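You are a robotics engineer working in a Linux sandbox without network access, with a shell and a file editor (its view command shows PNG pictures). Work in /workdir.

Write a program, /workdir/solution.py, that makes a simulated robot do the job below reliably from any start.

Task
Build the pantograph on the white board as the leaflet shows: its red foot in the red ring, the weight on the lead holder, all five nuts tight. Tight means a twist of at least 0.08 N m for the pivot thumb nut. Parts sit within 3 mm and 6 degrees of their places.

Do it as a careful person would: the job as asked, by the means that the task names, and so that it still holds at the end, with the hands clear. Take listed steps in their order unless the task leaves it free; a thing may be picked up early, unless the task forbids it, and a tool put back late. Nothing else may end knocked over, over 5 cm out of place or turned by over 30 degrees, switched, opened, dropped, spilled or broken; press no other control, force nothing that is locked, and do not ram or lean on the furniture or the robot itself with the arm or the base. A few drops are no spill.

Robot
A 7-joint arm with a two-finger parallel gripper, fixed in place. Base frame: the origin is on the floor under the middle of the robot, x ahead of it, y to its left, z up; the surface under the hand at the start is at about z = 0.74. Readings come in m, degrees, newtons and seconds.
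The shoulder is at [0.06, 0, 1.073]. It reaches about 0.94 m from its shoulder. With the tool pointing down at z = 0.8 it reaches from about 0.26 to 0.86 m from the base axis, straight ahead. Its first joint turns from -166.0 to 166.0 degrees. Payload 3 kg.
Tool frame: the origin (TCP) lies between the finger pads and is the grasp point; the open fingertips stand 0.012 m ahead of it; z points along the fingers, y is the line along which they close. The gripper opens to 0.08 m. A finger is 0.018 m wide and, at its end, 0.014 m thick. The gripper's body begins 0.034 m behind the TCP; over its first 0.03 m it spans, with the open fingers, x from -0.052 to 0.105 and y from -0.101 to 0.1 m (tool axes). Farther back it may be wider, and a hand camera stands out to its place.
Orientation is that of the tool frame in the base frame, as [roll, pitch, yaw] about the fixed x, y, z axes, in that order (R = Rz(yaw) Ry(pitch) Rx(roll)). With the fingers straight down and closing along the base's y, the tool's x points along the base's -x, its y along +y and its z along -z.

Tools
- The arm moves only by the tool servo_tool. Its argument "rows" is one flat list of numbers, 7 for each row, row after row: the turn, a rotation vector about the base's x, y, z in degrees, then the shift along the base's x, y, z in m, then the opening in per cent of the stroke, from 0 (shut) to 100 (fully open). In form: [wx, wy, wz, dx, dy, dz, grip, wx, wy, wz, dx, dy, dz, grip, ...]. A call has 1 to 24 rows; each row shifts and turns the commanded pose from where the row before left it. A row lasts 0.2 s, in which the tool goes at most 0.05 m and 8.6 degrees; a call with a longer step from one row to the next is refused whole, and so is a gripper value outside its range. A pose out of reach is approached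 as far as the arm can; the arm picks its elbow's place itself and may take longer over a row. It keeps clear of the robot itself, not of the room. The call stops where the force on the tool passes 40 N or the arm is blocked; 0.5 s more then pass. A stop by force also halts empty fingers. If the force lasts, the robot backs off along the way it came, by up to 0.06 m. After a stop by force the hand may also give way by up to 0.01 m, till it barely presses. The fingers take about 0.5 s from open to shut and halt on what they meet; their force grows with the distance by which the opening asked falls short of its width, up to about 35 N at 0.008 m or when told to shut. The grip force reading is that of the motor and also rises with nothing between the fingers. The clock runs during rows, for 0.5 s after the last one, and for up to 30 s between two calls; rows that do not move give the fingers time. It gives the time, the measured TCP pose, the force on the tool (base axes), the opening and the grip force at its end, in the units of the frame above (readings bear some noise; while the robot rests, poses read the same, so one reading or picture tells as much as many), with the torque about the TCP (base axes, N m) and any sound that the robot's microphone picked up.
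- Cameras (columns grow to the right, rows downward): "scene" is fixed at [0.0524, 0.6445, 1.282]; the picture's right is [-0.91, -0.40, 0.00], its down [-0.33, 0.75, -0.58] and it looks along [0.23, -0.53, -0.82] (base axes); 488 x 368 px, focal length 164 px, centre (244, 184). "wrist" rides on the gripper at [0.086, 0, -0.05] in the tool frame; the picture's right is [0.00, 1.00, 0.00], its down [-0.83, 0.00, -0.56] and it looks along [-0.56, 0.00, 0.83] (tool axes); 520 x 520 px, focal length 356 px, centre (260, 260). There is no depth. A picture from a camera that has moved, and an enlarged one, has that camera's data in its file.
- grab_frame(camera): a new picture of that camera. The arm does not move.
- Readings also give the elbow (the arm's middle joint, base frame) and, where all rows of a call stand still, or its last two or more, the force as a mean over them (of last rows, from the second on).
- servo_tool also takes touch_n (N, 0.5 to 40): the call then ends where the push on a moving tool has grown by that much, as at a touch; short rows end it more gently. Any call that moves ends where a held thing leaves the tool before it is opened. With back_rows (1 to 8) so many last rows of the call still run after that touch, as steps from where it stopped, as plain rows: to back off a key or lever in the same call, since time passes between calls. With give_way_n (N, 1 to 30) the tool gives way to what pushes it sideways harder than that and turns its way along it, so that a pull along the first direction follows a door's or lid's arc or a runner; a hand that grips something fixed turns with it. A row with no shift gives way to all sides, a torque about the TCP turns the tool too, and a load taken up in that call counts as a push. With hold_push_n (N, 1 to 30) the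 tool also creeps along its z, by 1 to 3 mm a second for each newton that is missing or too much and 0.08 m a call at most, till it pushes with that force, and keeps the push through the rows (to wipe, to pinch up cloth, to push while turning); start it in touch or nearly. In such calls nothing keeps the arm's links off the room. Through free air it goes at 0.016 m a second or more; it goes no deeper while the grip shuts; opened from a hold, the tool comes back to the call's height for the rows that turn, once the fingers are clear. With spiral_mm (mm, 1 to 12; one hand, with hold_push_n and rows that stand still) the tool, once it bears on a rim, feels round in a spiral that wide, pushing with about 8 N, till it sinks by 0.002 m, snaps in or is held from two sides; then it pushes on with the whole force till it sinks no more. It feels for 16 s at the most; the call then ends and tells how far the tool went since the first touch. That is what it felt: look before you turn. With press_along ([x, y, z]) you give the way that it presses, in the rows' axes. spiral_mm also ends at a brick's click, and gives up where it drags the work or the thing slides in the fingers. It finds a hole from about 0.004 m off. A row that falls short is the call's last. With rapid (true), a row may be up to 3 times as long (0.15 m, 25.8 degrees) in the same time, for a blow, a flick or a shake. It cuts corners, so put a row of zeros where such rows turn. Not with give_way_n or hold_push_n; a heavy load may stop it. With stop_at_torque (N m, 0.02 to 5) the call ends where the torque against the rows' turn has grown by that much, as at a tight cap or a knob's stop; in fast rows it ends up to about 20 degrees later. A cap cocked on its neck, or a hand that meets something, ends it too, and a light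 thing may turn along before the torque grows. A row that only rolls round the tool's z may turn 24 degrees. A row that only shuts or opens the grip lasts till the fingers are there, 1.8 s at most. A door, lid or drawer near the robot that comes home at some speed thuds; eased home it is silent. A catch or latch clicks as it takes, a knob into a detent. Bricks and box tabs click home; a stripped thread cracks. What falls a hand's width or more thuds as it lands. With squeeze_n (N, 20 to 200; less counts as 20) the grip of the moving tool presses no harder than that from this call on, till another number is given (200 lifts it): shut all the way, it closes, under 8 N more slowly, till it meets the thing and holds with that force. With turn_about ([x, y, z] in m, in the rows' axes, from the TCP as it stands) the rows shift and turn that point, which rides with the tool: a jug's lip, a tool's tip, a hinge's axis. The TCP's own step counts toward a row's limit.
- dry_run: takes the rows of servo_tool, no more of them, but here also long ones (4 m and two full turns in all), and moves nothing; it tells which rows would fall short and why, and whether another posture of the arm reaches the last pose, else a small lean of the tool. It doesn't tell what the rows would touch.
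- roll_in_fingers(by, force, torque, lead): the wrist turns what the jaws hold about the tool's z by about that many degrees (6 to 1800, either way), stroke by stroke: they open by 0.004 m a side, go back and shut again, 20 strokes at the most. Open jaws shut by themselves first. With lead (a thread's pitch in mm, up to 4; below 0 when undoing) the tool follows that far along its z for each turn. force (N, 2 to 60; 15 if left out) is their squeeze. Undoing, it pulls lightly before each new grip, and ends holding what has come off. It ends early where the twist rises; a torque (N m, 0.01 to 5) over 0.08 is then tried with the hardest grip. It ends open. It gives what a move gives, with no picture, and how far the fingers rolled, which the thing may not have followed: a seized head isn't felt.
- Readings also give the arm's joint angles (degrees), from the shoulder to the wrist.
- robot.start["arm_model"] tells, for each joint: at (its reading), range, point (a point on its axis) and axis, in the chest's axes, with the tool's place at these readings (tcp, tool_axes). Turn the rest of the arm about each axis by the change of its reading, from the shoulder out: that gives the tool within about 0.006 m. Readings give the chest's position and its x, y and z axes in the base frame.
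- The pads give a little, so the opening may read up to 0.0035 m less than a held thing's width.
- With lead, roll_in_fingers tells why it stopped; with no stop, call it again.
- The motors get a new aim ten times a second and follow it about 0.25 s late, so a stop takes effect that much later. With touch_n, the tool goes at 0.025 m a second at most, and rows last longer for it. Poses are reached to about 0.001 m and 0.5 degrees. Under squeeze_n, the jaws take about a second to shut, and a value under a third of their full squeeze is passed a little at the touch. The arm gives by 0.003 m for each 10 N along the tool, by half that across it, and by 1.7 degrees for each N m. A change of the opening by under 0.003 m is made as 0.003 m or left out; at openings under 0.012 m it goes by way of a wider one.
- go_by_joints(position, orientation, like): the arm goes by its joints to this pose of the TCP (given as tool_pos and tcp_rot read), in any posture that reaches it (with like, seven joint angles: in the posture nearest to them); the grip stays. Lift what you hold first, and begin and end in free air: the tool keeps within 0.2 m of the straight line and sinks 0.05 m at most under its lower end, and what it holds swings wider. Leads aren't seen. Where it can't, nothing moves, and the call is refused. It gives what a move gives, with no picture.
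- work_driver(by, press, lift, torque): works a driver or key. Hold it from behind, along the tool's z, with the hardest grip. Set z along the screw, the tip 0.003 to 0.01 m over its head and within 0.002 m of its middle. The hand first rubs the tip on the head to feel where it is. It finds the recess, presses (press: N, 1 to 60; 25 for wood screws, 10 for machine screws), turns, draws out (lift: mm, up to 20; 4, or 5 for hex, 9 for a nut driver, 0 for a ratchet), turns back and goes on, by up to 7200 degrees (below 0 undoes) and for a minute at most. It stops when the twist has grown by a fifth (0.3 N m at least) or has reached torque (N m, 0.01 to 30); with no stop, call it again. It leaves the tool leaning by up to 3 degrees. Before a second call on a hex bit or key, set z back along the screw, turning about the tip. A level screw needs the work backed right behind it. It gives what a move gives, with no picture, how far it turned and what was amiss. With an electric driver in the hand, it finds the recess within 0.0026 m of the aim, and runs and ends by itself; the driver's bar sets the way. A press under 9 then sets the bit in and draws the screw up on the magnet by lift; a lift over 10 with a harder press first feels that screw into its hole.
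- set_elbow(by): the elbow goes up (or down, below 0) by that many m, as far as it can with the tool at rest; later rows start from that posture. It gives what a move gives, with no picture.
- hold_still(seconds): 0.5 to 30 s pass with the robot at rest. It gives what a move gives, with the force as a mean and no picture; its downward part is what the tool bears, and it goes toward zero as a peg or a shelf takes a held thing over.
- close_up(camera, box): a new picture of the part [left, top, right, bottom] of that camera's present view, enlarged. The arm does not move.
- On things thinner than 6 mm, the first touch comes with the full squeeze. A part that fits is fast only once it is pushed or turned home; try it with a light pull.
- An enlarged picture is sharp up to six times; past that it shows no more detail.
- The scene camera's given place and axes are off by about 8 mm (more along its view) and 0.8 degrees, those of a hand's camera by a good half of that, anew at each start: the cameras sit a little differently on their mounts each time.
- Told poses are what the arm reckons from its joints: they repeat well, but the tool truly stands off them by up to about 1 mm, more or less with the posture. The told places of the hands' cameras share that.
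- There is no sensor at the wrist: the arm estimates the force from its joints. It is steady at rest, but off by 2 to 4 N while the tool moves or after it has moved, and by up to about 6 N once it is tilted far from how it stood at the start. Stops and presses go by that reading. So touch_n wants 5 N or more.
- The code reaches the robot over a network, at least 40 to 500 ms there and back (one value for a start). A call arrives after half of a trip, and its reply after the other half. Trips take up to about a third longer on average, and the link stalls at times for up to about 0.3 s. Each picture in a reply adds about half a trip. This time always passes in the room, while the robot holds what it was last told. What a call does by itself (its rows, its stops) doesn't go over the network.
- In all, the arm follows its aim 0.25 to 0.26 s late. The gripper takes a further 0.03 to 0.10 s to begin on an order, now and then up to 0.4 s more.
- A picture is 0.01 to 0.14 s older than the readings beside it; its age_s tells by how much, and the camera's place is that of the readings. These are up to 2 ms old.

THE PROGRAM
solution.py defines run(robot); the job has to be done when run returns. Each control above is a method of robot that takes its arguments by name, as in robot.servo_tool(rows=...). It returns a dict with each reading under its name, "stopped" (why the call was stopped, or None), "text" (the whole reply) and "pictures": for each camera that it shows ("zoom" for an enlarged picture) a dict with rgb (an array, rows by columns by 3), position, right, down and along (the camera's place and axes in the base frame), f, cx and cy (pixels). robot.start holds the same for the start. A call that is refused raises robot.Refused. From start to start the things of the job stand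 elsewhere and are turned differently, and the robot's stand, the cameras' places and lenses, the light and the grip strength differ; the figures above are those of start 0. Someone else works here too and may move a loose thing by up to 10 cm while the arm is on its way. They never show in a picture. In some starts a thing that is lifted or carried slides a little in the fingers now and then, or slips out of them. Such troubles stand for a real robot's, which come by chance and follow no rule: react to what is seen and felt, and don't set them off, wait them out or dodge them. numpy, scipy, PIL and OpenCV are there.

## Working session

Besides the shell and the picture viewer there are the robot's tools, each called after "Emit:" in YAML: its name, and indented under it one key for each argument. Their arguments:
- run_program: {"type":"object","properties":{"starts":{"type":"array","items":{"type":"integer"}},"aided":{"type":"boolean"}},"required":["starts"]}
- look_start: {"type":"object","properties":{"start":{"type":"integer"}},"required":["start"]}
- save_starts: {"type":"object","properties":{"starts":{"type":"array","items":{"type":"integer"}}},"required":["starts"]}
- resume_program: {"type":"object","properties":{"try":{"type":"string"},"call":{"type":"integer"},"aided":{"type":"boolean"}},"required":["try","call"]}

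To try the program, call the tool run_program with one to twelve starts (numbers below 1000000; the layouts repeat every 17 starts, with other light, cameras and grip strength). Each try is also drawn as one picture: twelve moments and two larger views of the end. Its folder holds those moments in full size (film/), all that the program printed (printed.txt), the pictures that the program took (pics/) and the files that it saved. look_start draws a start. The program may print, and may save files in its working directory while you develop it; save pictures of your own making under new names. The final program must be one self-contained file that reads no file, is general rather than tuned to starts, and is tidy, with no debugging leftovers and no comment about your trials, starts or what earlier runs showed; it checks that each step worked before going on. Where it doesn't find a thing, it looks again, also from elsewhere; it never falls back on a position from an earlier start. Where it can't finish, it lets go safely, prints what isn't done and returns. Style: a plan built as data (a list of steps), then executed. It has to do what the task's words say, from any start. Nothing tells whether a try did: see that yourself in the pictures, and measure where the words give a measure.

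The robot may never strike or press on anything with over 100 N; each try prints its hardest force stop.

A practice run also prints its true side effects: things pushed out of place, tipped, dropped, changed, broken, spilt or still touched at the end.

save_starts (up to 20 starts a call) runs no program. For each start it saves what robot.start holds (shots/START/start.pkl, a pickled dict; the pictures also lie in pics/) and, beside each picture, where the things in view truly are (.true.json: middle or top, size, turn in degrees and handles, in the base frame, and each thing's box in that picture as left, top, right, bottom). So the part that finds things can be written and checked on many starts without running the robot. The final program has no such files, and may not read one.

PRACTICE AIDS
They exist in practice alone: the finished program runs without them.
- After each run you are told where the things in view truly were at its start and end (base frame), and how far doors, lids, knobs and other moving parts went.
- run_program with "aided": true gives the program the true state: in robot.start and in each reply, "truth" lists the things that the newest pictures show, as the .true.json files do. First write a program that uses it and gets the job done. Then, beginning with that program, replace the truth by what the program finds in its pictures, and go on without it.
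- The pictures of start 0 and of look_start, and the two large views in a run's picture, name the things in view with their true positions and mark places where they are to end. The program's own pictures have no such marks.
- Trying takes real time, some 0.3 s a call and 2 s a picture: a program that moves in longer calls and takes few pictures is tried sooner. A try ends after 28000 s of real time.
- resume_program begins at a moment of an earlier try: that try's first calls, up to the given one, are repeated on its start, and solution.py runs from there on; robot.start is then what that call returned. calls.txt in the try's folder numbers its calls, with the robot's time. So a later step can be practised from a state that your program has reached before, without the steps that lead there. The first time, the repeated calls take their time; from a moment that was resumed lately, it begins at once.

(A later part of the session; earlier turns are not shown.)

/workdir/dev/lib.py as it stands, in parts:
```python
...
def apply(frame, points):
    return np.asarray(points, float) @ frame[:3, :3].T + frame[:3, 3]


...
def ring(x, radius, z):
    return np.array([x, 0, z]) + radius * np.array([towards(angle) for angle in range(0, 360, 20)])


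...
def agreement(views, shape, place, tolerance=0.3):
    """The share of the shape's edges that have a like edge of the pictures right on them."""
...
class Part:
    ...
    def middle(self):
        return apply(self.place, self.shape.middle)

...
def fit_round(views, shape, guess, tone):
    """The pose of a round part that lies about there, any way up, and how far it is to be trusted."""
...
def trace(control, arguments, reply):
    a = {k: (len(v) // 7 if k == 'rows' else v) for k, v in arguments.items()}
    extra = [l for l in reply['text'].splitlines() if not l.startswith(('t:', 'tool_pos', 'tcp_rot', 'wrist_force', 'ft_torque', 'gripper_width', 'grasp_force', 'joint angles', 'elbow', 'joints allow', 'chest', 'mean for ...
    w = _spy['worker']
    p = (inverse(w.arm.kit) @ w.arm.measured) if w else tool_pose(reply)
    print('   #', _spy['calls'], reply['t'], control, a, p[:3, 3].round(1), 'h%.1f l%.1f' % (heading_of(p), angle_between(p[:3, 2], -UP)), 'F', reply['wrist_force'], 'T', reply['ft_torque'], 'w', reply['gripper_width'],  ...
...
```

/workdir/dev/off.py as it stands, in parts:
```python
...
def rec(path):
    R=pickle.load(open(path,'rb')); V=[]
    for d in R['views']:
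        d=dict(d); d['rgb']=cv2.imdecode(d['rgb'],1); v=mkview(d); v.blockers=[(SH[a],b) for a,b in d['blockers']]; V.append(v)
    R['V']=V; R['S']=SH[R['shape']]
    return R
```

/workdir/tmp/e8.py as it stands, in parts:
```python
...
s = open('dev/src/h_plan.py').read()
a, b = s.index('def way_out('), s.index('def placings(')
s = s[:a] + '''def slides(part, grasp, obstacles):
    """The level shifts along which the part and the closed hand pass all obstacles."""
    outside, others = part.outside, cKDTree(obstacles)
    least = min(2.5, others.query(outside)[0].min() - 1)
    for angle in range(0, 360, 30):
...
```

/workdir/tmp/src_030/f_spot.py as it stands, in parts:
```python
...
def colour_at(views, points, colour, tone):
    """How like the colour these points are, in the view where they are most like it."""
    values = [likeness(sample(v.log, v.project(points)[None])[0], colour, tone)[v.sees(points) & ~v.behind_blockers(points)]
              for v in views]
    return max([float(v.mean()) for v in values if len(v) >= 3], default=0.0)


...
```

View /workdir/tmp/v1.png

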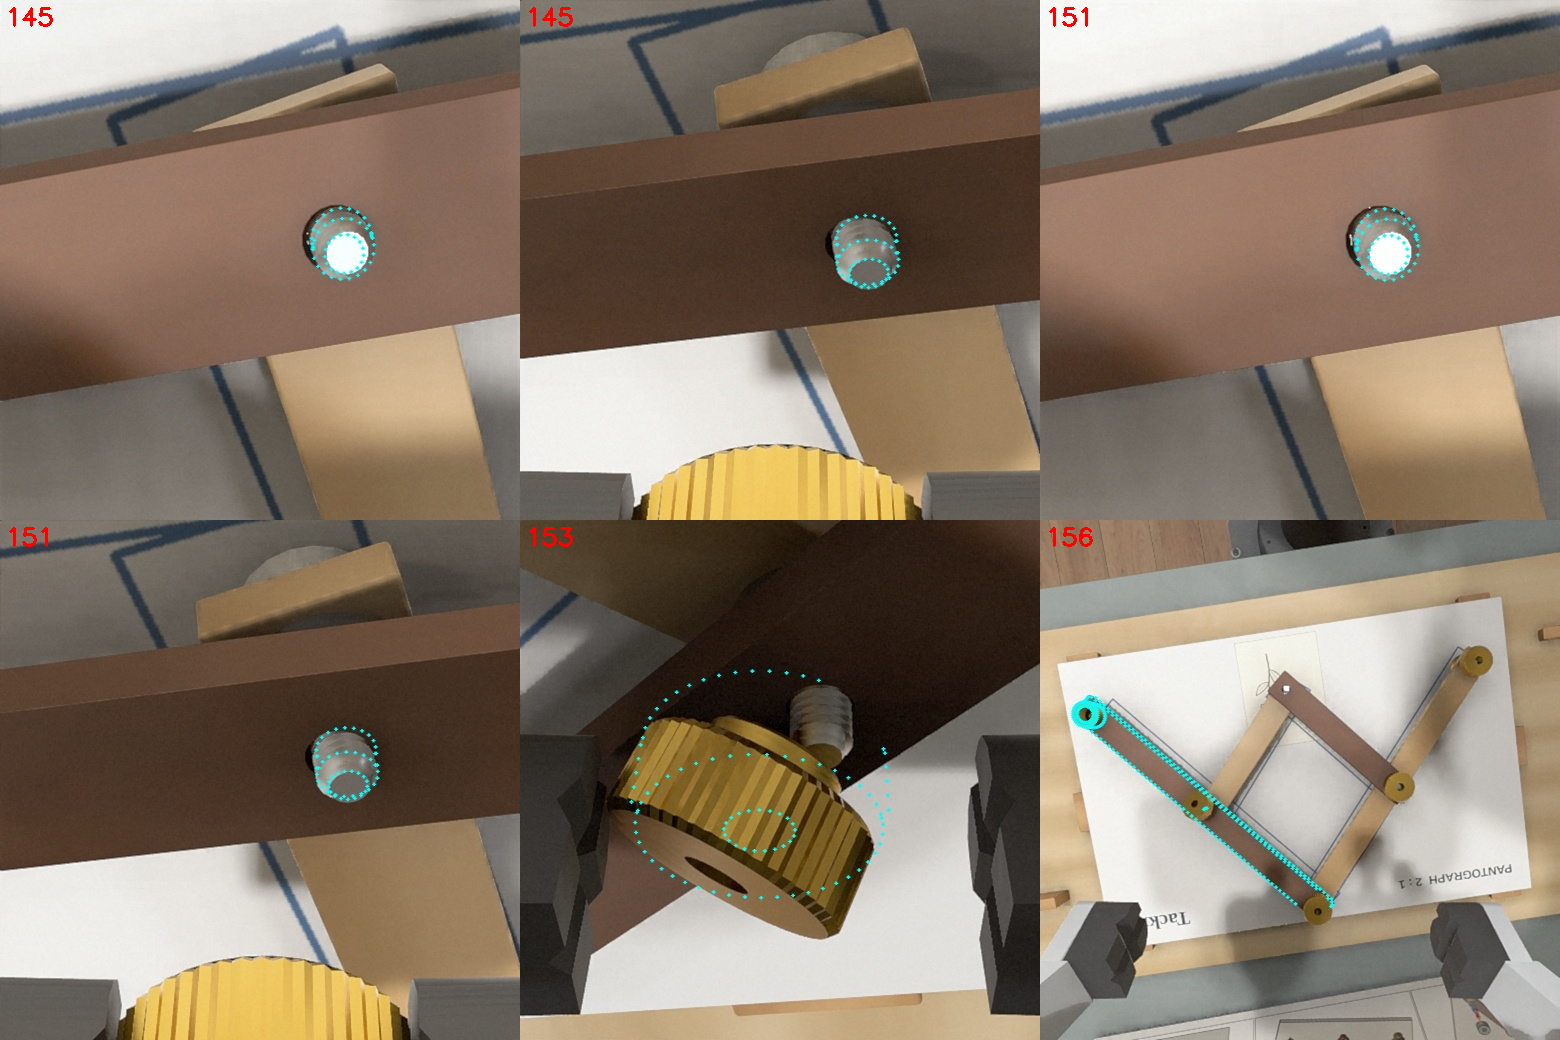

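View /workdir/tmp/v.png

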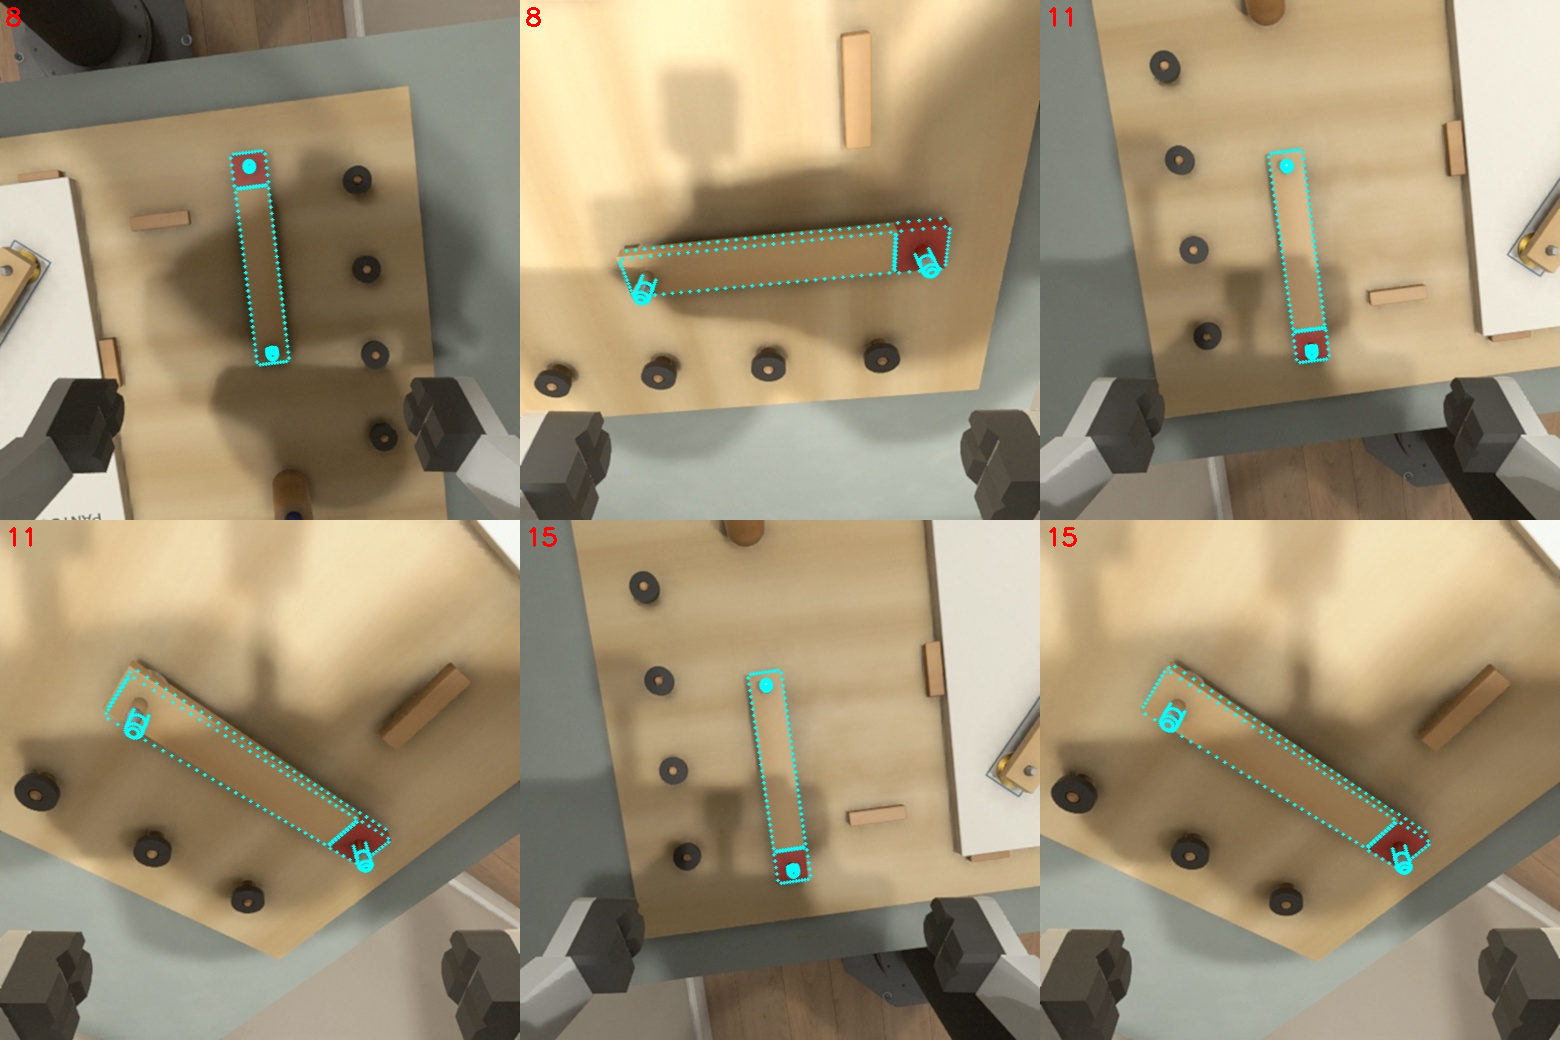

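```bash
cd /workdir; cat dev/src/e_fit.py; ls -d runs/0[23]* | wc -l; ls -d runs/0[23]* | cut -d_ -f1 | uniq -c | tr '\n' ' '
```

```text
# ---------------------------------------------------------------------------------------------
# Fitting shapes to pictures
# ---------------------------------------------------------------------------------------------

def colour_boost(log):
    """Stresses changes of hue over those of light and shade."""
    grey = log.mean(-1, keepdims=True)
    return ((grey + 2.5 * (log - grey)) / np.sqrt(3)).astype(np.float32)


def edge_field(image, blur, faint=0.07):
    """The doubled direction of the edge at each pixel; its length nears 1 for any clear edge."""
    smooth = cv2.GaussianBlur(image, (0, 0), blur)
    scale = 2.5 * np.hypot(blur, 1.0) / 8
    gx, gy = scale * cv2.Sobel(smooth, -1, 1, 0), scale * cv2.Sobel(smooth, -1, 0, 1)
    xx, yy, xy = (gx * gx).sum(-1), (gy * gy).sum(-1), (gx * gy).sum(-1)
    return (np.dstack([xx - yy, 2 * xy]) / (xx + yy + faint ** 2)[..., None]).astype(np.float32)


def field_of(view, blur):
    blur = round(float(np.clip(blur, 0.7, 8)) * 2) / 2
    if blur not in view.fields:
        view.fields[blur] = edge_field(colour_boost(view.log), blur)
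    return view.fields[blur]


def doubled(normals):
    return np.stack([normals[..., 0] ** 2 - normals[..., 1] ** 2, 2 * normals[..., 0] * normals[..., 1]], -1)


def pixels_per_mm(view, points):
    return view.focal / np.maximum((points - view.eye) @ view.camera[:3, 2], 20.0)


def visible_edges(view, shape, place):
    """The shape's edges that this view shows: points in its own frame, in the kit's, directions and weights."""
    local, directions, weights = shape.edges(apply(inverse(place), view.eye))
    points = apply(place, local)
    shown = view.sees(points, 3) & ~view.behind_blockers(points)
    return local[shown], points[shown], directions[shown] @ place[:3, :3].T, weights[shown]


def edge_scores(view, shape, place, offsets, tolerance):
    """How well the shape's edges lie on the picture's, from -1 to 1, for each shift of the shape."""
    _, points, directions, weights = visible_edges(view, shape, place)
    if len(points) < 8:
        return np.zeros(len(offsets))
    field = field_of(view, 0.5 * tolerance * np.median(pixels_per_mm(view, points)))
    wanted = doubled(image_normals(view, points, directions)[2]) * weights[:, None]
    return np.einsum("ijk,jk->i", sample(field, view.project(points + offsets[:, None])), wanted) / weights.sum()


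def share_shown(view, shape, place):
    return len(visible_edges(view, shape, place)[0]) / max(1, len(shape.edges(apply(inverse(place), view.eye))[0]))


def nearest_edges(view, points, directions, reach):
    """The clearest edge within reach of each point: where it is, its normal and how much it counts."""
    pixels, along, normals = image_normals(view, points, directions)
    scale = pixels_per_mm(view, points)
    span = np.maximum(reach * scale, 2.0)
    steps = np.linspace(-1, 1, 33)
    smooth = view.smooth(np.clip(np.median(span) / 8, 0.7, 3.0))
    across = pixels[:, None] + (span[:, None] * steps)[..., None] * normals[:, None]
    half = np.maximum(span / 8, 1.0)[:, None, None] * normals[:, None]
    side = np.maximum(0.25 * scale, 1.0)[:, None, None] * along[:, None]
    change = sum(sample(smooth, across + half + k * side) - sample(smooth, across - half + k * side) for k in (-1, 0, 1))
    strength = np.linalg.norm(change, axis=-1) / 3
    crest = np.zeros(strength.shape, bool)
    crest[:, 1:-1] = (strength[:, 1:-1] >= strength[:, :-2]) & (strength[:, 1:-1] > strength[:, 2:])
    merit = crest * np.sqrt(strength) * np.exp(-0.8 * steps ** 2)
    index = merit.argmax(1)
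    contrast = (crest * strength)[np.arange(len(index)), index]
    offset = span * (peak_offsets(strength, index) / 16 - 1)
    return pixels + offset[:, None] * normals, normals, contrast ** 2 / (contrast ** 2 + 0.04 ** 2)


def moved(place, pivot, x):
    """The pose after a shift and a turn about the pivot, both in the shape's own axes."""
    rotation = turn(x[3:])
    return place @ pose(x[:3] + pivot - rotation @ pivot, rotation)


def refine(views, shape, place, doubt, reaches=(1.6, 1.0, 0.6, 0.4), expected=None):
    """Draws the shape onto the nearest edges. Doubt is how far it may shift and turn from the expected pose."""
    pivot, doubt = np.array(shape.middle, float), np.asarray(doubt, float)
    expected = place if expected is None else expected
    change = inverse(expected) @ place
    x = np.r_[apply(change, pivot) - pivot, turn_of(change[:3, :3])]
    for reach in reaches:
        place, seen = moved(expected, pivot, x), []
        for view in views:
            local, points, directions, weights = visible_edges(view, shape, place)
            if len(points) >= 8:
                pixels, normals, clear = nearest_edges(view, points, directions, reach)
                scale = pixels_per_mm(view, points)
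                seen.append((view, local, pixels, normals / scale[:, None], weights * clear / (0.15 ** 2 + scale ** -2)))
        if not seen:
            break

        def misses(y):
            there = moved(expected, pivot, y)
            return np.concatenate([((v.project(apply(there, p)) - q) * n).sum(1) for v, p, q, n, _ in seen])

        weights = np.concatenate([s[4] for s in seen])
        for _ in range(4):
            miss = misses(x)
            slope = np.stack([(misses(x + 0.01 * e) - miss) / 0.01 for e in np.eye(6)], 1)
            trust = weights / (1 + (miss / (0.35 * reach)) ** 2) ** 2
            x = x - np.linalg.solve(slope.T @ (slope * trust[:, None]) + np.diag(doubt ** -2.0),
                                    slope.T @ (miss * trust) + x / doubt ** 2)
    return moved(expected, pivot, x)


def agreement(views, shape, place, tolerance=0.3):
    """The share of the shape's edges that have a like edge of the pictures right on them."""
    hits = total = 0.0
    for view in views:
        _, points, directions, weights = visible_edges(view, shape, place)
        if len(points) >= 8:
            scale = pixels_per_mm(view, points)
            found, normals, clear = nearest_edges(view, points, directions, 2 * tolerance)
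            miss = np.linalg.norm(found - view.project(points), axis=1) / np.maximum(tolerance * scale, 1.0)
            aligned = (sample(field_of(view, 0.2 * np.median(scale)), found[None])[0] * doubled(normals)).sum(1)
            hits += (weights * clear * np.exp(-0.5 * miss ** 4) * (2.5 * aligned).clip(0, 1)).sum()
            total += weights.sum()
    return hits / max(total, 15.0)


def lattice(extents, step, axes=np.eye(3)):
    """Shifts by whole steps, up to these extents either way along the axes."""
    ticks = [step * np.arange(-(extent // step), extent // step + 1) for extent in extents]
    return np.stack(np.meshgrid(*ticks), -1).reshape(-1, 3) @ axes.T


def best_shift(views, shape, place, offsets, step):
    scores = sum(edge_scores(view, shape, place, offsets, step) for view in views)
    return scores.max(), shifted(place, offsets[scores.argmax()])


def best_fit(views, shape, coarse, doubt, step, tries, expected=None, judge=agreement):
    """Refines the best few of the scored poses. Returns the one that agrees best with the views, and how well."""
    coarse = sorted(coarse, key=lambda entry: -entry[0])[:tries]
    reaches = [reach for reach in (4.0, 2.5, 1.6, 1.0, 0.6, 0.4) if reach <= 2 * step]
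    fits = [refine(views, shape, guess, doubt, reaches, expected) for _, guess in coarse]
    scores = [judge(views, shape, fit) for fit in fits]
    return fits[int(np.argmax(scores))], max(scores)


def locate_near(views, shape, expected, extents, doubt, swings=(0,)):
    """The shape's pose within the extents of the expected one, along the kit's axes, and its agreement."""
    guesses = [posed(shape, apply(expected, shape.middle), turn(swing * UP) @ expected[:3, :3]) for swing in swings]
    coarse = [best_shift(views, shape, guess, lattice(extents, 0.8), 0.8) for guess in guesses]
    return best_fit(views, shape, coarse, doubt, 0.8, 3, expected)


def locate(views, shape, guesses, across, along, doubt, step=1.0, tries=3, judge=agreement):
    """The pose near one of the guesses, across and along the line of sight, that fits best, and its agreement."""
    outline = apply(guesses[0], shape.hull(20.0))
    views = sorted(views, key=lambda view: -round(view.sees(outline).mean(), 1))

    def sight(place):
        ray = unit(apply(place, shape.middle) - views[0].eye)
        side = unit(np.cross(views[0].camera[:3, 1], ray))
        return np.array([side, np.cross(ray, side), ray]).T

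    coarse = []
    for guess in guesses:
        guess = best_shift(views[:1], shape, guess, lattice((across, across, 0), step, sight(guess)), step)[1]
        coarse.append(best_shift(views, shape, guess, lattice((step, 0, along), step, sight(guess)), step))
    return best_fit(views, shape, coarse, doubt, step, tries, judge=judge)


def locate_in_hand(view, shape, hold):
    """The pose of a part that may have slid and tipped between the pads since it sat there so, and its agreement."""
    before, pads = view.tool @ hold, apply(inverse(hold), (0, 0, shape.grip))

    def unlikely(place):
        slide, twist = apply(place, pads) - apply(before, pads), gap(before, place)[1]
        return np.linalg.norm(slide) / 100 + np.linalg.norm(twist) / 160

    def judge(views, shape, place):
        return agreement(views, shape, place) - unlikely(place)

    def search(turns, extents, step):
        offsets = lattice(extents, step, view.tool[:3, :3])
        found = [best_shift([view], shape, moved(before, pads, np.r_[0, 0, 0, turned]), offsets, step) for turned in turns]
        return [(score - unlikely(place), place) for score, place in found]

    near = best_fit([view], shape, [(1.0, before)] + search([(0, 0, 0)], (2.4, 1.6, 0.8), 0.8),
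                    [1.5, 1, 0.5, 0.5, 2, 0.5], 0.8, 2, judge=judge)
    if near[1] > 0.78:
        return near
    sideways = np.array((0, 0, 1) if shape.slabs else (4, 0, 0))
    coarse = (search([(0, pitch, 0) for pitch in range(-30, 31, 2)], (10, 1, 10), 1.0)
              + search([side * sideways + (0, pitch, 0) for side in (-1, 1) for pitch in (-2, 0, 2)], (3, 2, 3), 1.0))
    far = best_fit([view], shape, coarse, [4, 1, 4, 2, 6, 1], 1.0, 6, judge=judge)
    return far if far[1] > near[1] + 0.03 else near


def upright(axis):
    """The least turn that takes the z axis to this axis."""
    hinge = np.cross(UP, axis)
    return turn(angle_between(UP, axis) * (unit(hinge) if np.linalg.norm(hinge) > 1e-6 else np.array([1.0, 0, 0])))


def posed(shape, middle, rotation):
    return pose(np.asarray(middle) - rotation @ np.array(shape.middle, float), rotation)


def all_directions(count):
    z = 1 - 2 * np.arange(count) / (count - 1)
    return [np.sqrt(1 - h * h) * towards(137.508 * k) + h * UP for k, h in enumerate(z)]


68
     12 runs/020       1 runs/021       1 runs/022       1 runs/023       1 runs/024       8 runs/025      12 runs/027       8 runs/028      12 runs/029      12 runs/030 
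```

```bash
cd /workdir; cat > tmp/b1.py <<'E'
import re,glob,numpy as np,collections
D=collections.defaultdict(list)
for f in sorted(glob.glob('runs/02[4-9]*/trace.txt')+glob.glob('runs/03*/trace.txt')):
    for l in open(f):
        m=re.match(r'(\d+) (inspect|find seated|before grasp|in hand|seated|review) (.*?) fit ([-\d.]+) at .*ERR \[([^\]]*)\]',l)
        if m:
            e=np.linalg.norm(np.array(m[5].split(),float))
            D[m[2],m[3]].append((float(m[4]),e,f.split('/')[1],m[1]))
for k in sorted(D):
    g=sorted(x[0] for x in D[k] if x[1]<3.5); b=sorted((x[0] for x in D[k] if x[1]>=3.5),reverse=True)
    print(k,len(g),'good low',g[:7],'p5 %.2f'%np.percentile(g,5) if g else '','| bad',len(b),b[:5])
E
python3 tmp/b1.py
```

```text
('before grasp', 'lead holder') 35 good low [0.28, 0.45, 0.52, 0.75, 0.76, 0.77, 0.77] p5 0.50 | bad 11 [0.76, 0.74, 0.73, 0.72, 0.71]
('before grasp', 'long dark bar') 47 good low [0.67, 0.69, 0.72, 0.74, 0.74, 0.75, 0.75] p5 0.73 | bad 0 []
('before grasp', 'long pale bar') 93 good low [0.45, 0.5, 0.56, 0.57, 0.59, 0.61, 0.62] p5 0.60 | bad 11 [0.89, 0.79, 0.6, 0.33, 0.26]
('before grasp', 'nut') 279 good low [0.63, 0.75, 0.77, 0.8, 0.81, 0.82, 0.82] p5 0.85 | bad 4 [0.38, 0.36, 0.03, 0.0]
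('before grasp', 'short dark bar') 43 good low [0.79, 0.81, 0.81, 0.82, 0.83, 0.84, 0.84] p5 0.81 | bad 1 [0.53]
('before grasp', 'short pale bar') 56 good low [0.6, 0.72, 0.73, 0.74, 0.76, 0.77, 0.77] p5 0.74 | bad 0 []
('before grasp', 'washer') 153 good low [0.9, 0.91, 0.91, 0.93, 0.93, 0.93, 0.93] p5 0.94 | bad 1 [0.67]
('before grasp', 'weight') 28 good low [0.86, 0.86, 0.87, 0.89, 0.9, 0.9, 0.9] p5 0.86 | bad 0 []
('find seated', 'lead holder') 0 good low []  | bad 13 [0.16, 0.15, 0.14, 0.14, 0.14]
('find seated', 'long dark bar') 0 good low []  | bad 7 [0.13, 0.12, 0.11, 0.11, 0.11]
('find seated', 'long pale bar') 0 good low []  | bad 3 [0.15, 0.14, 0.14]
('find seated', 'nut') 1 good low [0.36] p5 0.36 | bad 6 [0.23, 0.23, 0.22, 0.19, 0.14]
('find seated', 'short dark bar') 0 good low []  | bad 7 [0.18, 0.18, 0.17, 0.17, 0.17]
('find seated', 'short pale bar') 2 good low [0.62, 0.67] p5 0.62 | bad 3 [0.12, 0.12, 0.01]
('find seated', 'washer') 1 good low [0.97] p5 0.97 | bad 8 [0.15, 0.15, 0.11, 0.1, 0.09]
('find seated', 'weight') 0 good low []  | bad 4 [0.26, 0.21, 0.19, 0.17]
('in hand', 'lead holder') 53 good low [0.74, 0.75, 0.75, 0.77, 0.77, 0.79, 0.8] p5 0.76 | bad 0 []
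('in hand', 'long dark bar') 120 good low [0.64, 0.71, 0.72, 0.75, 0.75, 0.75, 0.75] p5 0.75 | bad 1 [0.82]
('in hand', 'long pale bar') 133 good low [0.41, 0.53, 0.73, 0.73, 0.75, 0.76, 0.76] p5 0.76 | bad 5 [0.79, 0.76, 0.73, 0.71, 0.7]
('in hand', 'nut') 441 good low [0.76, 0.79, 0.79, 0.81, 0.81, 0.82, 0.82] p5 0.86 | bad 4 [0.89, 0.81, 0.74, 0.19]
('in hand', 'short dark bar') 121 good low [0.74, 0.74, 0.75, 0.75, 0.75, 0.76, 0.76] p5 0.76 | bad 1 [0.4]
('in hand', 'short pale bar') 111 good low [0.71, 0.71, 0.71, 0.71, 0.72, 0.72, 0.73] p5 0.72 | bad 2 [0.8, 0.57]
('in hand', 'washer') 292 good low [0.78, 0.79, 0.79, 0.79, 0.79, 0.8, 0.82] p5 0.85 | bad 2 [0.89, 0.52]
('in hand', 'weight') 47 good low [0.87, 0.89, 0.89, 0.89, 0.9, 0.91, 0.91] p5 0.89 | bad 6 [0.98, 0.89, 0.79, 0.58, 0.48]
('inspect', 'lead holder') 53 good low [0.31, 0.37, 0.52, 0.52, 0.54, 0.55, 0.56] p5 0.52 | bad 24 [0.61, 0.58, 0.57, 0.56, 0.56]
('inspect', 'long dark bar') 43 good low [0.57, 0.7, 0.74, 0.75, 0.75, 0.76, 0.77] p5 0.74 | bad 3 [0.52, 0.51, 0.46]
('inspect', 'long pale bar') 62 good low [0.57, 0.58, 0.62, 0.64, 0.64, 0.65, 0.65] p5 0.64 | bad 22 [0.57, 0.57, 0.56, 0.55, 0.55]
('inspect', 'nut') 288 good low [0.64, 0.65, 0.65, 0.65, 0.66, 0.66, 0.67] p5 0.73 | bad 115 [0.61, 0.59, 0.58, 0.56, 0.55]
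('inspect', 'short dark bar') 41 good low [0.67, 0.71, 0.71, 0.73, 0.74, 0.77, 0.82] p5 0.71 | bad 1 [0.49]
('inspect', 'short pale bar') 54 good low [0.5, 0.53, 0.53, 0.54, 0.54, 0.54, 0.54] p5 0.54 | bad 1 [0.36]
('inspect', 'washer') 155 good low [0.6, 0.64, 0.65, 0.66, 0.66, 0.68, 0.68] p5 0.69 | bad 32 [0.63, 0.54, 0.52, 0.49, 0.44]
('inspect', 'weight') 32 good low [0.44, 0.54, 0.61, 0.65, 0.66, 0.69, 0.71] p5 0.58 | bad 22 [0.42, 0.39, 0.39, 0.37, 0.37]
('review', 'lead holder') 26 good low [0.57, 0.59, 0.6, 0.6, 0.62, 0.62, 0.62] p5 0.59 | bad 4 [0.68, 0.63, 0.61, 0.6]
('review', 'long dark bar') 131 good low [0.66, 0.72, 0.74, 0.77, 0.78, 0.78, 0.78] p5 0.78 | bad 3 [0.95, 0.75, 0.31]
('review', 'long pale bar') 151 good low [0.67, 0.68, 0.68, 0.69, 0.7, 0.7, 0.71] p5 0.71 | bad 9 [0.62, 0.6, 0.6, 0.59, 0.4]
('review', 'nut') 573 good low [0.34, 0.43, 0.67, 0.77, 0.78, 0.78, 0.78] p5 0.82 | bad 9 [0.17, 0.0, 0.0, 0.0, 0.0]
('review', 'short dark bar') 130 good low [0.62, 0.64, 0.68, 0.7, 0.7, 0.72, 0.74] p5 0.74 | bad 3 [0.86, 0.41, 0.39]
('review', 'short pale bar') 148 good low [0.63, 0.67, 0.68, 0.68, 0.7, 0.71, 0.71] p5 0.74 | bad 1 [0.35]
('review', 'washer') 48 good low [0.93, 0.93, 0.94, 0.94, 0.94, 0.95, 0.95] p5 0.94 | bad 1 [0.2]
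('review', 'weight') 29 good low [0.67, 0.84, 0.85, 0.86, 0.86, 0.88, 0.88] p5 0.84 | bad 0 []
('seated', 'lead holder') 22 good low [0.71, 0.72, 0.73, 0.74, 0.74, 0.74, 0.74] p5 0.72 | bad 0 []
('seated', 'long dark bar') 32 good low [0.69, 0.69, 0.73, 0.73, 0.75, 0.75, 0.76] p5 0.71 | bad 0 []
('seated', 'long pale bar') 42 good low [0.58, 0.58, 0.62, 0.63, 0.64, 0.64, 0.66] p5 0.62 | bad 0 []
('seated', 'nut') 2148 good low [0.84, 0.85, 0.86, 0.86, 0.86, 0.86, 0.86] p5 0.89 | bad 4 [0.9, 0.89, 0.35, 0.08]
('seated', 'short dark bar') 31 good low [0.66, 0.71, 0.74, 0.76, 0.77, 0.77, 0.77] p5 0.72 | bad 0 []
('seated', 'short pale bar') 35 good low [0.54, 0.55, 0.56, 0.57, 0.59, 0.61, 0.61] p5 0.56 | bad 0 []
('seated', 'washer') 134 good low [0.0, 0.84, 0.84, 0.86, 0.87, 0.89, 0.89] p5 0.89 | bad 0 []
('seated', 'weight') 22 good low [0.9, 0.91, 0.91, 0.91, 0.92, 0.92, 0.92] p5 0.91 | bad 0 []
```

```bash
cd /workdir; cat > tmp/b2.py <<'E'
import sys,re,glob; sys.path.insert(0,'dev')
from off import *
import collections
D=collections.defaultdict(list)
for f in sorted(glob.glob('runs/02[4-9]*/trace.txt')+glob.glob('runs/03*/trace.txt')):
    for l in open(f):
        m=re.match(r'(\d+) (inspect) (.*?pale bar|long dark bar) fit ([-\d.]+) at .*ERR \[([^\]]*)\] yaw (\S+) tilt (\S+)',l)
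        if m and float(m[4])<0.7:
            e=np.linalg.norm(np.array(m[5].split(),float))
            R=rec(f.replace('trace.txt','r%s.pkl'%m[1])); S=R['S']; V=R['V']; P=R['place']
            mk=[colour_at(V,apply(P,ring(x,r,z)),c,R['tone']) for x,r,z,c in S.marks]
            D[m[3],e<3.5].append((float(m[4]),round(agreement(V,S,P),2),np.round(mk,2).tolist(),round(e),m[7],f.split('/')[1],m[1]))
for k in sorted(D):
    print(k)
    for x in sorted(D[k],reverse=not k[1])[:12]: print('  ',*x)
E
python3 tmp/b2.py; grep -n "def likeness" -A22 dev/src/f_spot.py; grep -n "def colour_at" -A10 dev/src/f_spot.py
```

```text
('long dark bar', np.False_)
   0.52 0.52 [0.92] 4 8 027_start59 109
   0.51 0.51 [0.93] 5 8 027_start59 108
   0.46 0.46 [0.93] 8 8 027_start59 107
('long dark bar', np.True_)
   0.57 0.57 [0.88] 1 0 027_start59 104
('long pale bar', np.False_)
   0.57 0.57 [0.85, 0.9] 229 90 027_start54 026
   0.57 0.57 [0.71, 0.83] 230 90 027_start54 009
   0.56 0.56 [0.86, 0.78] 266 90 027_start54 007
   0.55 0.55 [0.87, 0.8] 266 90 027_start54 011
   0.55 0.55 [0.74, 0.85] 230 90 027_start54 013
   0.54 0.54 [0.92, 0.77] 266 90 027_start54 024
   0.54 0.54 [0.83, 0.79] 229 90 027_start54 022
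   0.51 0.51 [0.88, 0.79] 266 90 027_start54 015
   0.44 0.44 [0.97, 0.98] 22 90 027_start51 004
   0.43 0.43 [0.06, 0.12] 202 90 027_start54 005
   0.39 0.39 [0.84, 0.97] 133 90 027_start51 010
   0.38 0.38 [0.83, 0.48] 160 90 027_start51 007
('long pale bar', np.True_)
   0.57 0.57 [0.2, 0.0] 1 3 027_start59 120
   0.58 0.58 [0.12, 0.0] 3 2 027_start59 117
   0.62 0.62 [0.73, 0.84] 2 0 029_start51 001
   0.64 0.64 [0.7, 0.72] 2 0 027_start51 001
   0.64 0.64 [0.78, 0.82] 1 90 027_start51 015
   0.65 0.65 [0.82, 0.86] 1 90 027_start51 016
   0.65 0.65 [0.83, 0.87] 1 90 027_start51 017
   0.66 0.66 [0.79, 0.87] 1 0 030_start73 001
   0.66 0.66 [0.88, 0.91] 1 90 027_start51 009
   0.67 0.67 [0.8, 0.83] 1 0 030_start80 001
   0.67 0.67 [0.82, 0.87] 1 90 027_start51 008
   0.67 0.67 [0.85, 0.78] 1 90 027_start51 014
('short pale bar', np.False_)
   0.36 0.36 [0.1, 0.0] 46 2 027_start59 112
('short pale bar', np.True_)
   0.5 0.52 [0.79, 0.82] 1 0 030_start73 015
   0.53 0.53 [0.77, 0.85] 1 0 030_start73 012
   0.53 0.53 [0.79, 0.34] 2 0 030_start73 011
   0.54 0.54 [0.01, 0.8] 1 2 027_start59 113
   0.54 0.54 [0.78, 0.79] 0 0 030_start73 010
   0.54 0.54 [0.78, 0.85] 1 0 030_start73 016
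   0.54 0.54 [0.83, 0.76] 0 0 030_start73 008
   0.55 0.55 [0.01, 0.71] 1 2 027_start59 115
   0.55 0.55 [0.01, 0.81] 1 2 027_start59 114
   0.56 0.56 [0.77, 0.73] 1 0 030_start73 009
   0.57 0.57 [0.79, 0.82] 0 0 030_start73 014
   0.59 0.59 [0.8, 0.71] 2 2 030_start58 020
30:def likeness(log, colour, tone):
31-    middle, spread = COLOURS[colour]
32-    return np.exp(-0.5 * (((tones(log) - tone - middle) / spread) ** 2).sum(-1)).astype(np.float32)
33-
34-
35-def colour_at(views, points, colour, tone):
36-    """How like the colour these points are, in the view where they are most like it."""
37-    values = [likeness(sample(v.log, v.project(points)[None])[0], colour, tone)[v.sees(points) & ~v.behind_blockers(points)]
38-              for v in views]
39-    return max([float(v.mean()) for v in values if len(v) >= 3], default=0.0)
40-
41-
42-def overhead(views, shape, tone, step):
43-    """The views redrawn from above at the height of the shape's top: grid, likeness of colour and edge field."""
44-    z = TRAY_Z + shape.top
45-    coarse = plane_grid((SEARCH_LOW + SEARCH_HIGH) / 2, (SEARCH_HIGH - SEARCH_LOW) / 2, z, 10.0).reshape(-1, 3)
46-    covered = coarse[np.any([view.inside(view.project(coarse)) for view in views], 0)]
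47-    low, high = covered[:, :2].min(0), covered[:, :2].max(0)
48-    grid = plane_grid((low + high) / 2, (high - low) / 2 + 10, z, step)
49-    if shape in DISCS:
50-        grid[..., 2] = resting_height(shape, grid[..., :2], 25) + shape.hull()[:, 2].max()
51-    layers, total = 0.0, 1e-6
52-    for view in views:
35:def colour_at(views, points, colour, tone):
36-    """How like the colour these points are, in the view where they are most like it."""
37-    values = [likeness(sample(v.log, v.project(points)[None])[0], colour, tone)[v.sees(points) & ~v.behind_blockers(points)]
38-              for v in views]
39-    return max([float(v.mean()) for v in values if len(v) >= 3], default=0.0)
40-
41-
42-def overhead(views, shape, tone, step):
43-    """The views redrawn from above at the height of the shape's top: grid, likeness of colour and edge field."""
44-    z = TRAY_Z + shape.top
45-    coarse = plane_grid((SEARCH_LOW + SEARCH_HIGH) / 2, (SEARCH_HIGH - SEARCH_LOW) / 2, z, 10.0).reshape(-1, 3)
```

```bash
cd /workdir; cat > tmp/b3.py <<'E'
import sys,re,glob,time; sys.path.insert(0,'dev')
from off import *
for f in sorted(glob.glob('runs/02[7-9]*/trace.txt')+glob.glob('runs/03*/trace.txt')):
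    for l in open(f):
        m=re.match(r'(\d+) find seated (nut|washer|weight) fit ([-\d.]+) at .*ERR \[([^\]]*)\] tilt (\S+)',l)
        if m:
            R=rec(f.replace('trace.txt','r%s.pkl'%m[1])); S=R['S']; V=R['V']; P=R['place']
            t=time.time(); place,fit=fit_round(V,S,P,R['tone']); p=Part(S,place)
            print(f.split('/')[1],m[1],m[2],m[3],m[4],m[5],'->',round(fit,2),p.middle.round(1),round(p.tilt),round(time.time()-t,1))
E
python3 tmp/b3.py; cat > tmp/b4.py <<'E'
import re,glob,numpy as np
X=[]
for f in sorted(glob.glob('runs/02[7-9]*/trace.txt')+glob.glob('runs/03*/trace.txt')):
    L=open(f).read().split('\n')
    for l in L:
        m=re.match(r'(\d+) seat (stud in its hole) fit ([-\d.]+) at .* d \[([^\]]*)\]',l)
        if m:
            d=np.array(m[4].split(),float); X.append((round(np.linalg.norm(d[:2]),1),d[2],f.split('/')[1],m[1],m[3]))
X.sort(reverse=True); print(len(X),np.percentile([x[0] for x in X],[50,75,90,95]))
for x in X[:14]: print(*x)
E
python3 tmp/b4.py; sed -n 1,135p dev/src/h_plan.py
```

```text
029_start54 022 washer 0.09 169.9 -15.2  23.6 0 -> 0.26 [-89.8  17.8  -2.3] 72 0.9
029_start54 026 washer 0.07 166.5 -15.4  24.2 0 -> 0.29 [-96.2  14.5   9.2] 89 0.8
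029_start58 018 washer 0.15 113.2  25.1  16.9 0 -> 0.32 [-75.5  16.    7.5] 0 0.8
029_start58 154 nut 0.23 -5.7 55.  27.3 180 -> 0.26 [79.4 15.7 24.3] 32 1.9
029_start58 328 weight 0.19 -191.  -187.8   71.  0 -> 0.41 [154.8 -74.6   6. ] 0 1.3
029_start59 024 washer 0.08 37.   3.1 14.9 180 -> 0.23 [  1.2 113.8   2. ] 0 0.8
029_start60 028 washer 0.10 79.3 96.9  0.4 0 -> 0.26 [ -0.7 116.5   2. ] 0 0.8
029_start60 031 washer 0.08 80.3 90.6  2.8 0 -> 0.32 [  3.  108.5   2. ] 0 0.8
029_start60 070 nut 0.23 -513.7   14.7   25.9 0 -> 0.47 [-142.4  -72.3   12. ] 89 2.0
029_start66 034 washer 0.11  36.7 -30.5  14.5 0 -> 0.4 [75.9 21.4  8.1] 25 0.9
029_start66 045 washer 0.97 -1.3  0.5  0.3 0 -> 0.97 [  0.2 -75.2  16.6] 0 0.4
029_start66 128 nut 0.13  76.2 -89.5  -0.1 0 -> 0.26 [89.2 10.2 12. ] 90 2.0
029_start66 216 weight 0.21 -159.8 -121.6   68.2 0 -> 0.46 [147.2 -76.9  14.1] 88 1.4
029_start67 204 weight 0.26 -234.5   71.7   67.6 0 -> 0.48 [155.  -75.1   6. ] 0 1.3
030_start55 081 nut 0.14 -65.2   2.9  25.7 0 -> 0.19 [-77.9  17.3  22.6] 0 1.9
030_start57 147 nut 0.19  78.8 -91.4   0.9 0 -> 0.22 [84.  11.2 21.6] 180 2.1
030_start57 169 nut 0.36  0.2  0.4 -2.2 29 -> 0.79 [81.6  9.  34.9] 29 2.0
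030_start57 201 nut 0.22 -0.6  7.3  0.  0 -> 0.8 [83.7  3.2 33.5] 0 0.6
030_start58 220 weight 0.17  -3.8 -43.6  60.4 0 -> 0.57 [154.3 -75.1   6. ] 0 1.4
030_start66 036 washer 0.15  71.2 -93.2  -0.6 0 -> 0.24 [ -8.1 -82.9   9.3] 90 0.9
136 [2.9   4.925 6.05  6.975]
9.0 0.4 027_start61 110 0.54
8.6 1.24 030_start57 145 0.67
8.5 0.54 027_start63 178 0.28
8.4 1.35 030_start57 151 0.62
8.4 0.49 027_start59 097 0.70
7.4 0.65 030_start57 116 0.73
7.2 0.47 027_start63 117 0.32
6.9 0.16 027_start58 110 0.63
6.6 0.37 027_start63 160 0.30
6.4 0.08 030_start72 116 0.83
6.4 -0.11 027_start63 085 0.21
6.3 0.81 027_start61 093 0.77
6.2 1.21 027_start55 107 0.73
6.1 0.94 030_start66 134 0.84
# ---------------------------------------------------------------------------------------------
# Choosing where the hand goes
# ---------------------------------------------------------------------------------------------

FLOOR_GAP = 1.3
LEANS = (0, 12, -12, 22, -20, 32, -27, 42, 50)
LEAN_RANGES = ((-38, 54), (-33, 50), (-28, 46), (-22, 42), (-12, 36))


@dataclass(eq=False)
class Grasp:
    tool: np.ndarray
    opening: float
    width: float           # of what the pads close on
    cost: float
    way_out: tuple = None  # the level shift that takes the part from under the bars


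def crowding(arm, tool, opening, obstacles):
    """The cost of a pose: endless where the hand cannot go, small where it has room."""
    if not arm.reaches(tool):
        return np.inf
    free, lean = room(tool, hand_boxes(opening), obstacles), angle_between(tool[:3, 2], -UP)
    if free[:4].min() < 0.4 or free[4:].min() < 3 or (lean > 15 and not comes_down(tool, opening, obstacles)):
        return np.inf
    return (np.exp(-free[:4] / 2.5).sum() + np.exp(-free[4:] / 6).sum() + lean / 60
            + (abs(arm.wrist_turn(tool) - 45) / 150) ** 4)


def comes_down(tool, opening, obstacles):
    """Whether the fingers pass all obstacles on their way down to the pose."""
    return all(room(raised(tool, lift), hand_boxes(opening)[:4], obstacles).min() > 0.4 for lift in (0, 8, 16))


def above_floor(tool, opening):
    """The pose, lifted if the fingertips would not clear the floor."""
    tips = apply(tool, corners_of(hand_boxes(opening)[:4])).reshape(-1, 3)
    return raised(tool, max(0.0, FLOOR_GAP - (tips[:, 2] - floor_at(tips)).min()))


def round_holds(part, any_way):
    """Where the pads can close on a round part: their line, the point between them, their offset, width and cost."""
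    shape, axis = part.shape, part.place[:3, 2]
    level = unit(np.cross(axis, UP if 1 < part.tilt < 179 else (1, 0, 0)))
    waists = [(shape.middle[2], shape.width, 0.0)]
    if shape is HOLDER and any_way:
        waists += [(34, shape.width, 0.3), (18, shape.width, 0.6), (68, 8.0, 0.8)]
    for closing in (turn(angle * axis) @ level for angle in range(0, 360, 15)):
        for height, width, cost in waists * bool(abs(closing[2]) < 0.3):
            yield closing, apply(part.place, (0, 0, height)), 0, width, cost + 3 * abs(closing[2])


def bar_holds(part, any_way):
    """The same for a bar: across its breadth or, to turn or move one that has rolled over, on a pin or on its faces."""
    shape, (length, breadth, axis) = part.shape, part.place[:3, :3].T
    for side in (-1, 1):
        if part.tilt < 40:
            for offset, cost in ((18, 0), (12, 0.2), (24, 0.3), (0, 0.6), (36, 0.8)):
                point = apply(part.place, (PITCH / 2 + side * offset, 0, BAR_THICK / 2))
                yield side * breadth, point, 0, shape.width, cost
                if abs(breadth[2]) > 0.1:
                    yield side * levelled(np.cross(length, UP)), point, 0, shape.width, cost + 3 * abs(breadth[2])
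        elif any_way:
            for x, radius, low, high in (drum for drum in shape.drums if (drum[3] > 0) == (part.tilt < 135)):
                for aside in (0, -3, 3, -6, 6):
                    point = apply(part.place, (x, 0, high - 3.5 if high > 0 else low))
                    yield side * length, point, aside, 2 * radius, abs(x - shape.middle[0]) / 120 + abs(aside) / 12
            for offset in (0, -30, 30) * bool(abs(axis[2]) < 0.6):
                yield side * levelled(axis), part.middle + offset * length + 4 * UP, 0, BAR_THICK, abs(offset) / 100


def grasps(part, leans, any_way=False):
    """The grasps by which the part can be fitted, or any by which it can be moved."""
    shape, outside = part.shape, part.outside
    for closing, point, aside, width, cost in (bar_holds if shape.slabs else round_holds)(part, any_way):
        usual = width == shape.width
        upward = part.place[:3, 2] if shape.slabs and usual else UP
        down = unit((closing @ upward) * closing - upward)
        for lean in leans:
            along = turn(lean * closing) @ down
            axes = np.array([np.cross(closing, along), closing, along]).T
            overreach = max(0.0, FINGERTIP * np.sin(np.radians(lean)) - 9 * np.cos(np.radians(lean)))
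            tool = pose(point + shape.grip * UP - overreach * levelled(along) + aside * levelled(axes[:, 0]), axes)
            for spare, tight in ((13, 0), (7, 0.4)) if usual else ((20, 0), (10, 0.4)):
                lifted = above_floor(tool, width + spare)
                x, _, z = apply(inverse(lifted), point)
                if abs(x) < 8 and z < 11.6 and (usual or comes_down(lifted, width + spare, outside)):
                    yield Grasp(lifted, width + spare, width, cost + tight + 0.15 * (lifted[2, 3] - tool[2, 3]))


def squeezes(bar):
    """Grasps with which the hand could swing a fitted bar, the farther from its pivot the better."""
    for share in (0.75, 0.65, 0.3):
        point = apply(bar.place, (2 * share * bar.shape.middle[0], 0, BAR_THICK / 2 + bar.shape.grip))
        for swing in (0, 180):
            for lean in LEANS[:5]:
                tool = pose(point, hand_rotation(bearing(bar.place[:3, 0]) + swing, lean))
                yield Grasp(above_floor(tool, 42), 42, bar.shape.width, 3 * (1 - share))


def slides(part, grasp, obstacles):
    """The level shifts along which the part and the closed hand pass all obstacles."""
    outside, others = part.outside, cKDTree(obstacles)
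    least = min(2.5, others.query(outside)[0].min() - 1)
    for angle in range(0, 360, 30):
        for shift in np.outer(np.arange(3, 73, 3), towards(heading_of(grasp.tool) + angle)):
            if (others.query(outside + shift)[0].min() < least
                    or room(shifted(grasp.tool, shift + UP), hand_boxes(grasp.width), obstacles).min() < 0.4):
                break
            yield shift


def way_out(part, grasp, bars, obstacles):
    """The least level shift that takes a gripped part from under the bars, or None."""
    outside = part.outside
    if part.shape.slabs or not any(bar.roofs(outside, 0.7) for bar in bars):
        return np.zeros(3)
    return min((shift for shift in slides(part, grasp, obstacles) if not any(bar.roofs(outside + shift, 3) for bar in bars)),
               key=np.linalg.norm, default=None)


def rake(arm, part, obstacles):
    """How the closed fingertips could press on a round part and draw it into the open, or None."""
    outside, others = part.outside, cKDTree(obstacles[obstacles[:, 2] > part.outside[:, 2].min() + 1, :2])
    freest = outside[others.query(outside[:, :2])[0].argmax()] - part.middle
    options = []
    for distance in np.arange(0, np.linalg.norm(freest[:2]) + 6, 2):
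        point = part.middle + distance * levelled(freest)
        point[2] = outside[np.linalg.norm((outside - point)[:, :2], axis=1) < 9, 2].max() + FINGERTIP
        options += [(pose(point, hand_rotation(heading)), distance / 5) for heading in range(0, 360, 10)]
    cost, tool = best_of(arm, options, 0.0, obstacles)
    if tool is None:
        return None
    grasp = Grasp(tool, 0.0, 0.0, cost)
    grasp.way_out = max(slides(part, grasp, obstacles), default=None, key=lambda shift: (
```

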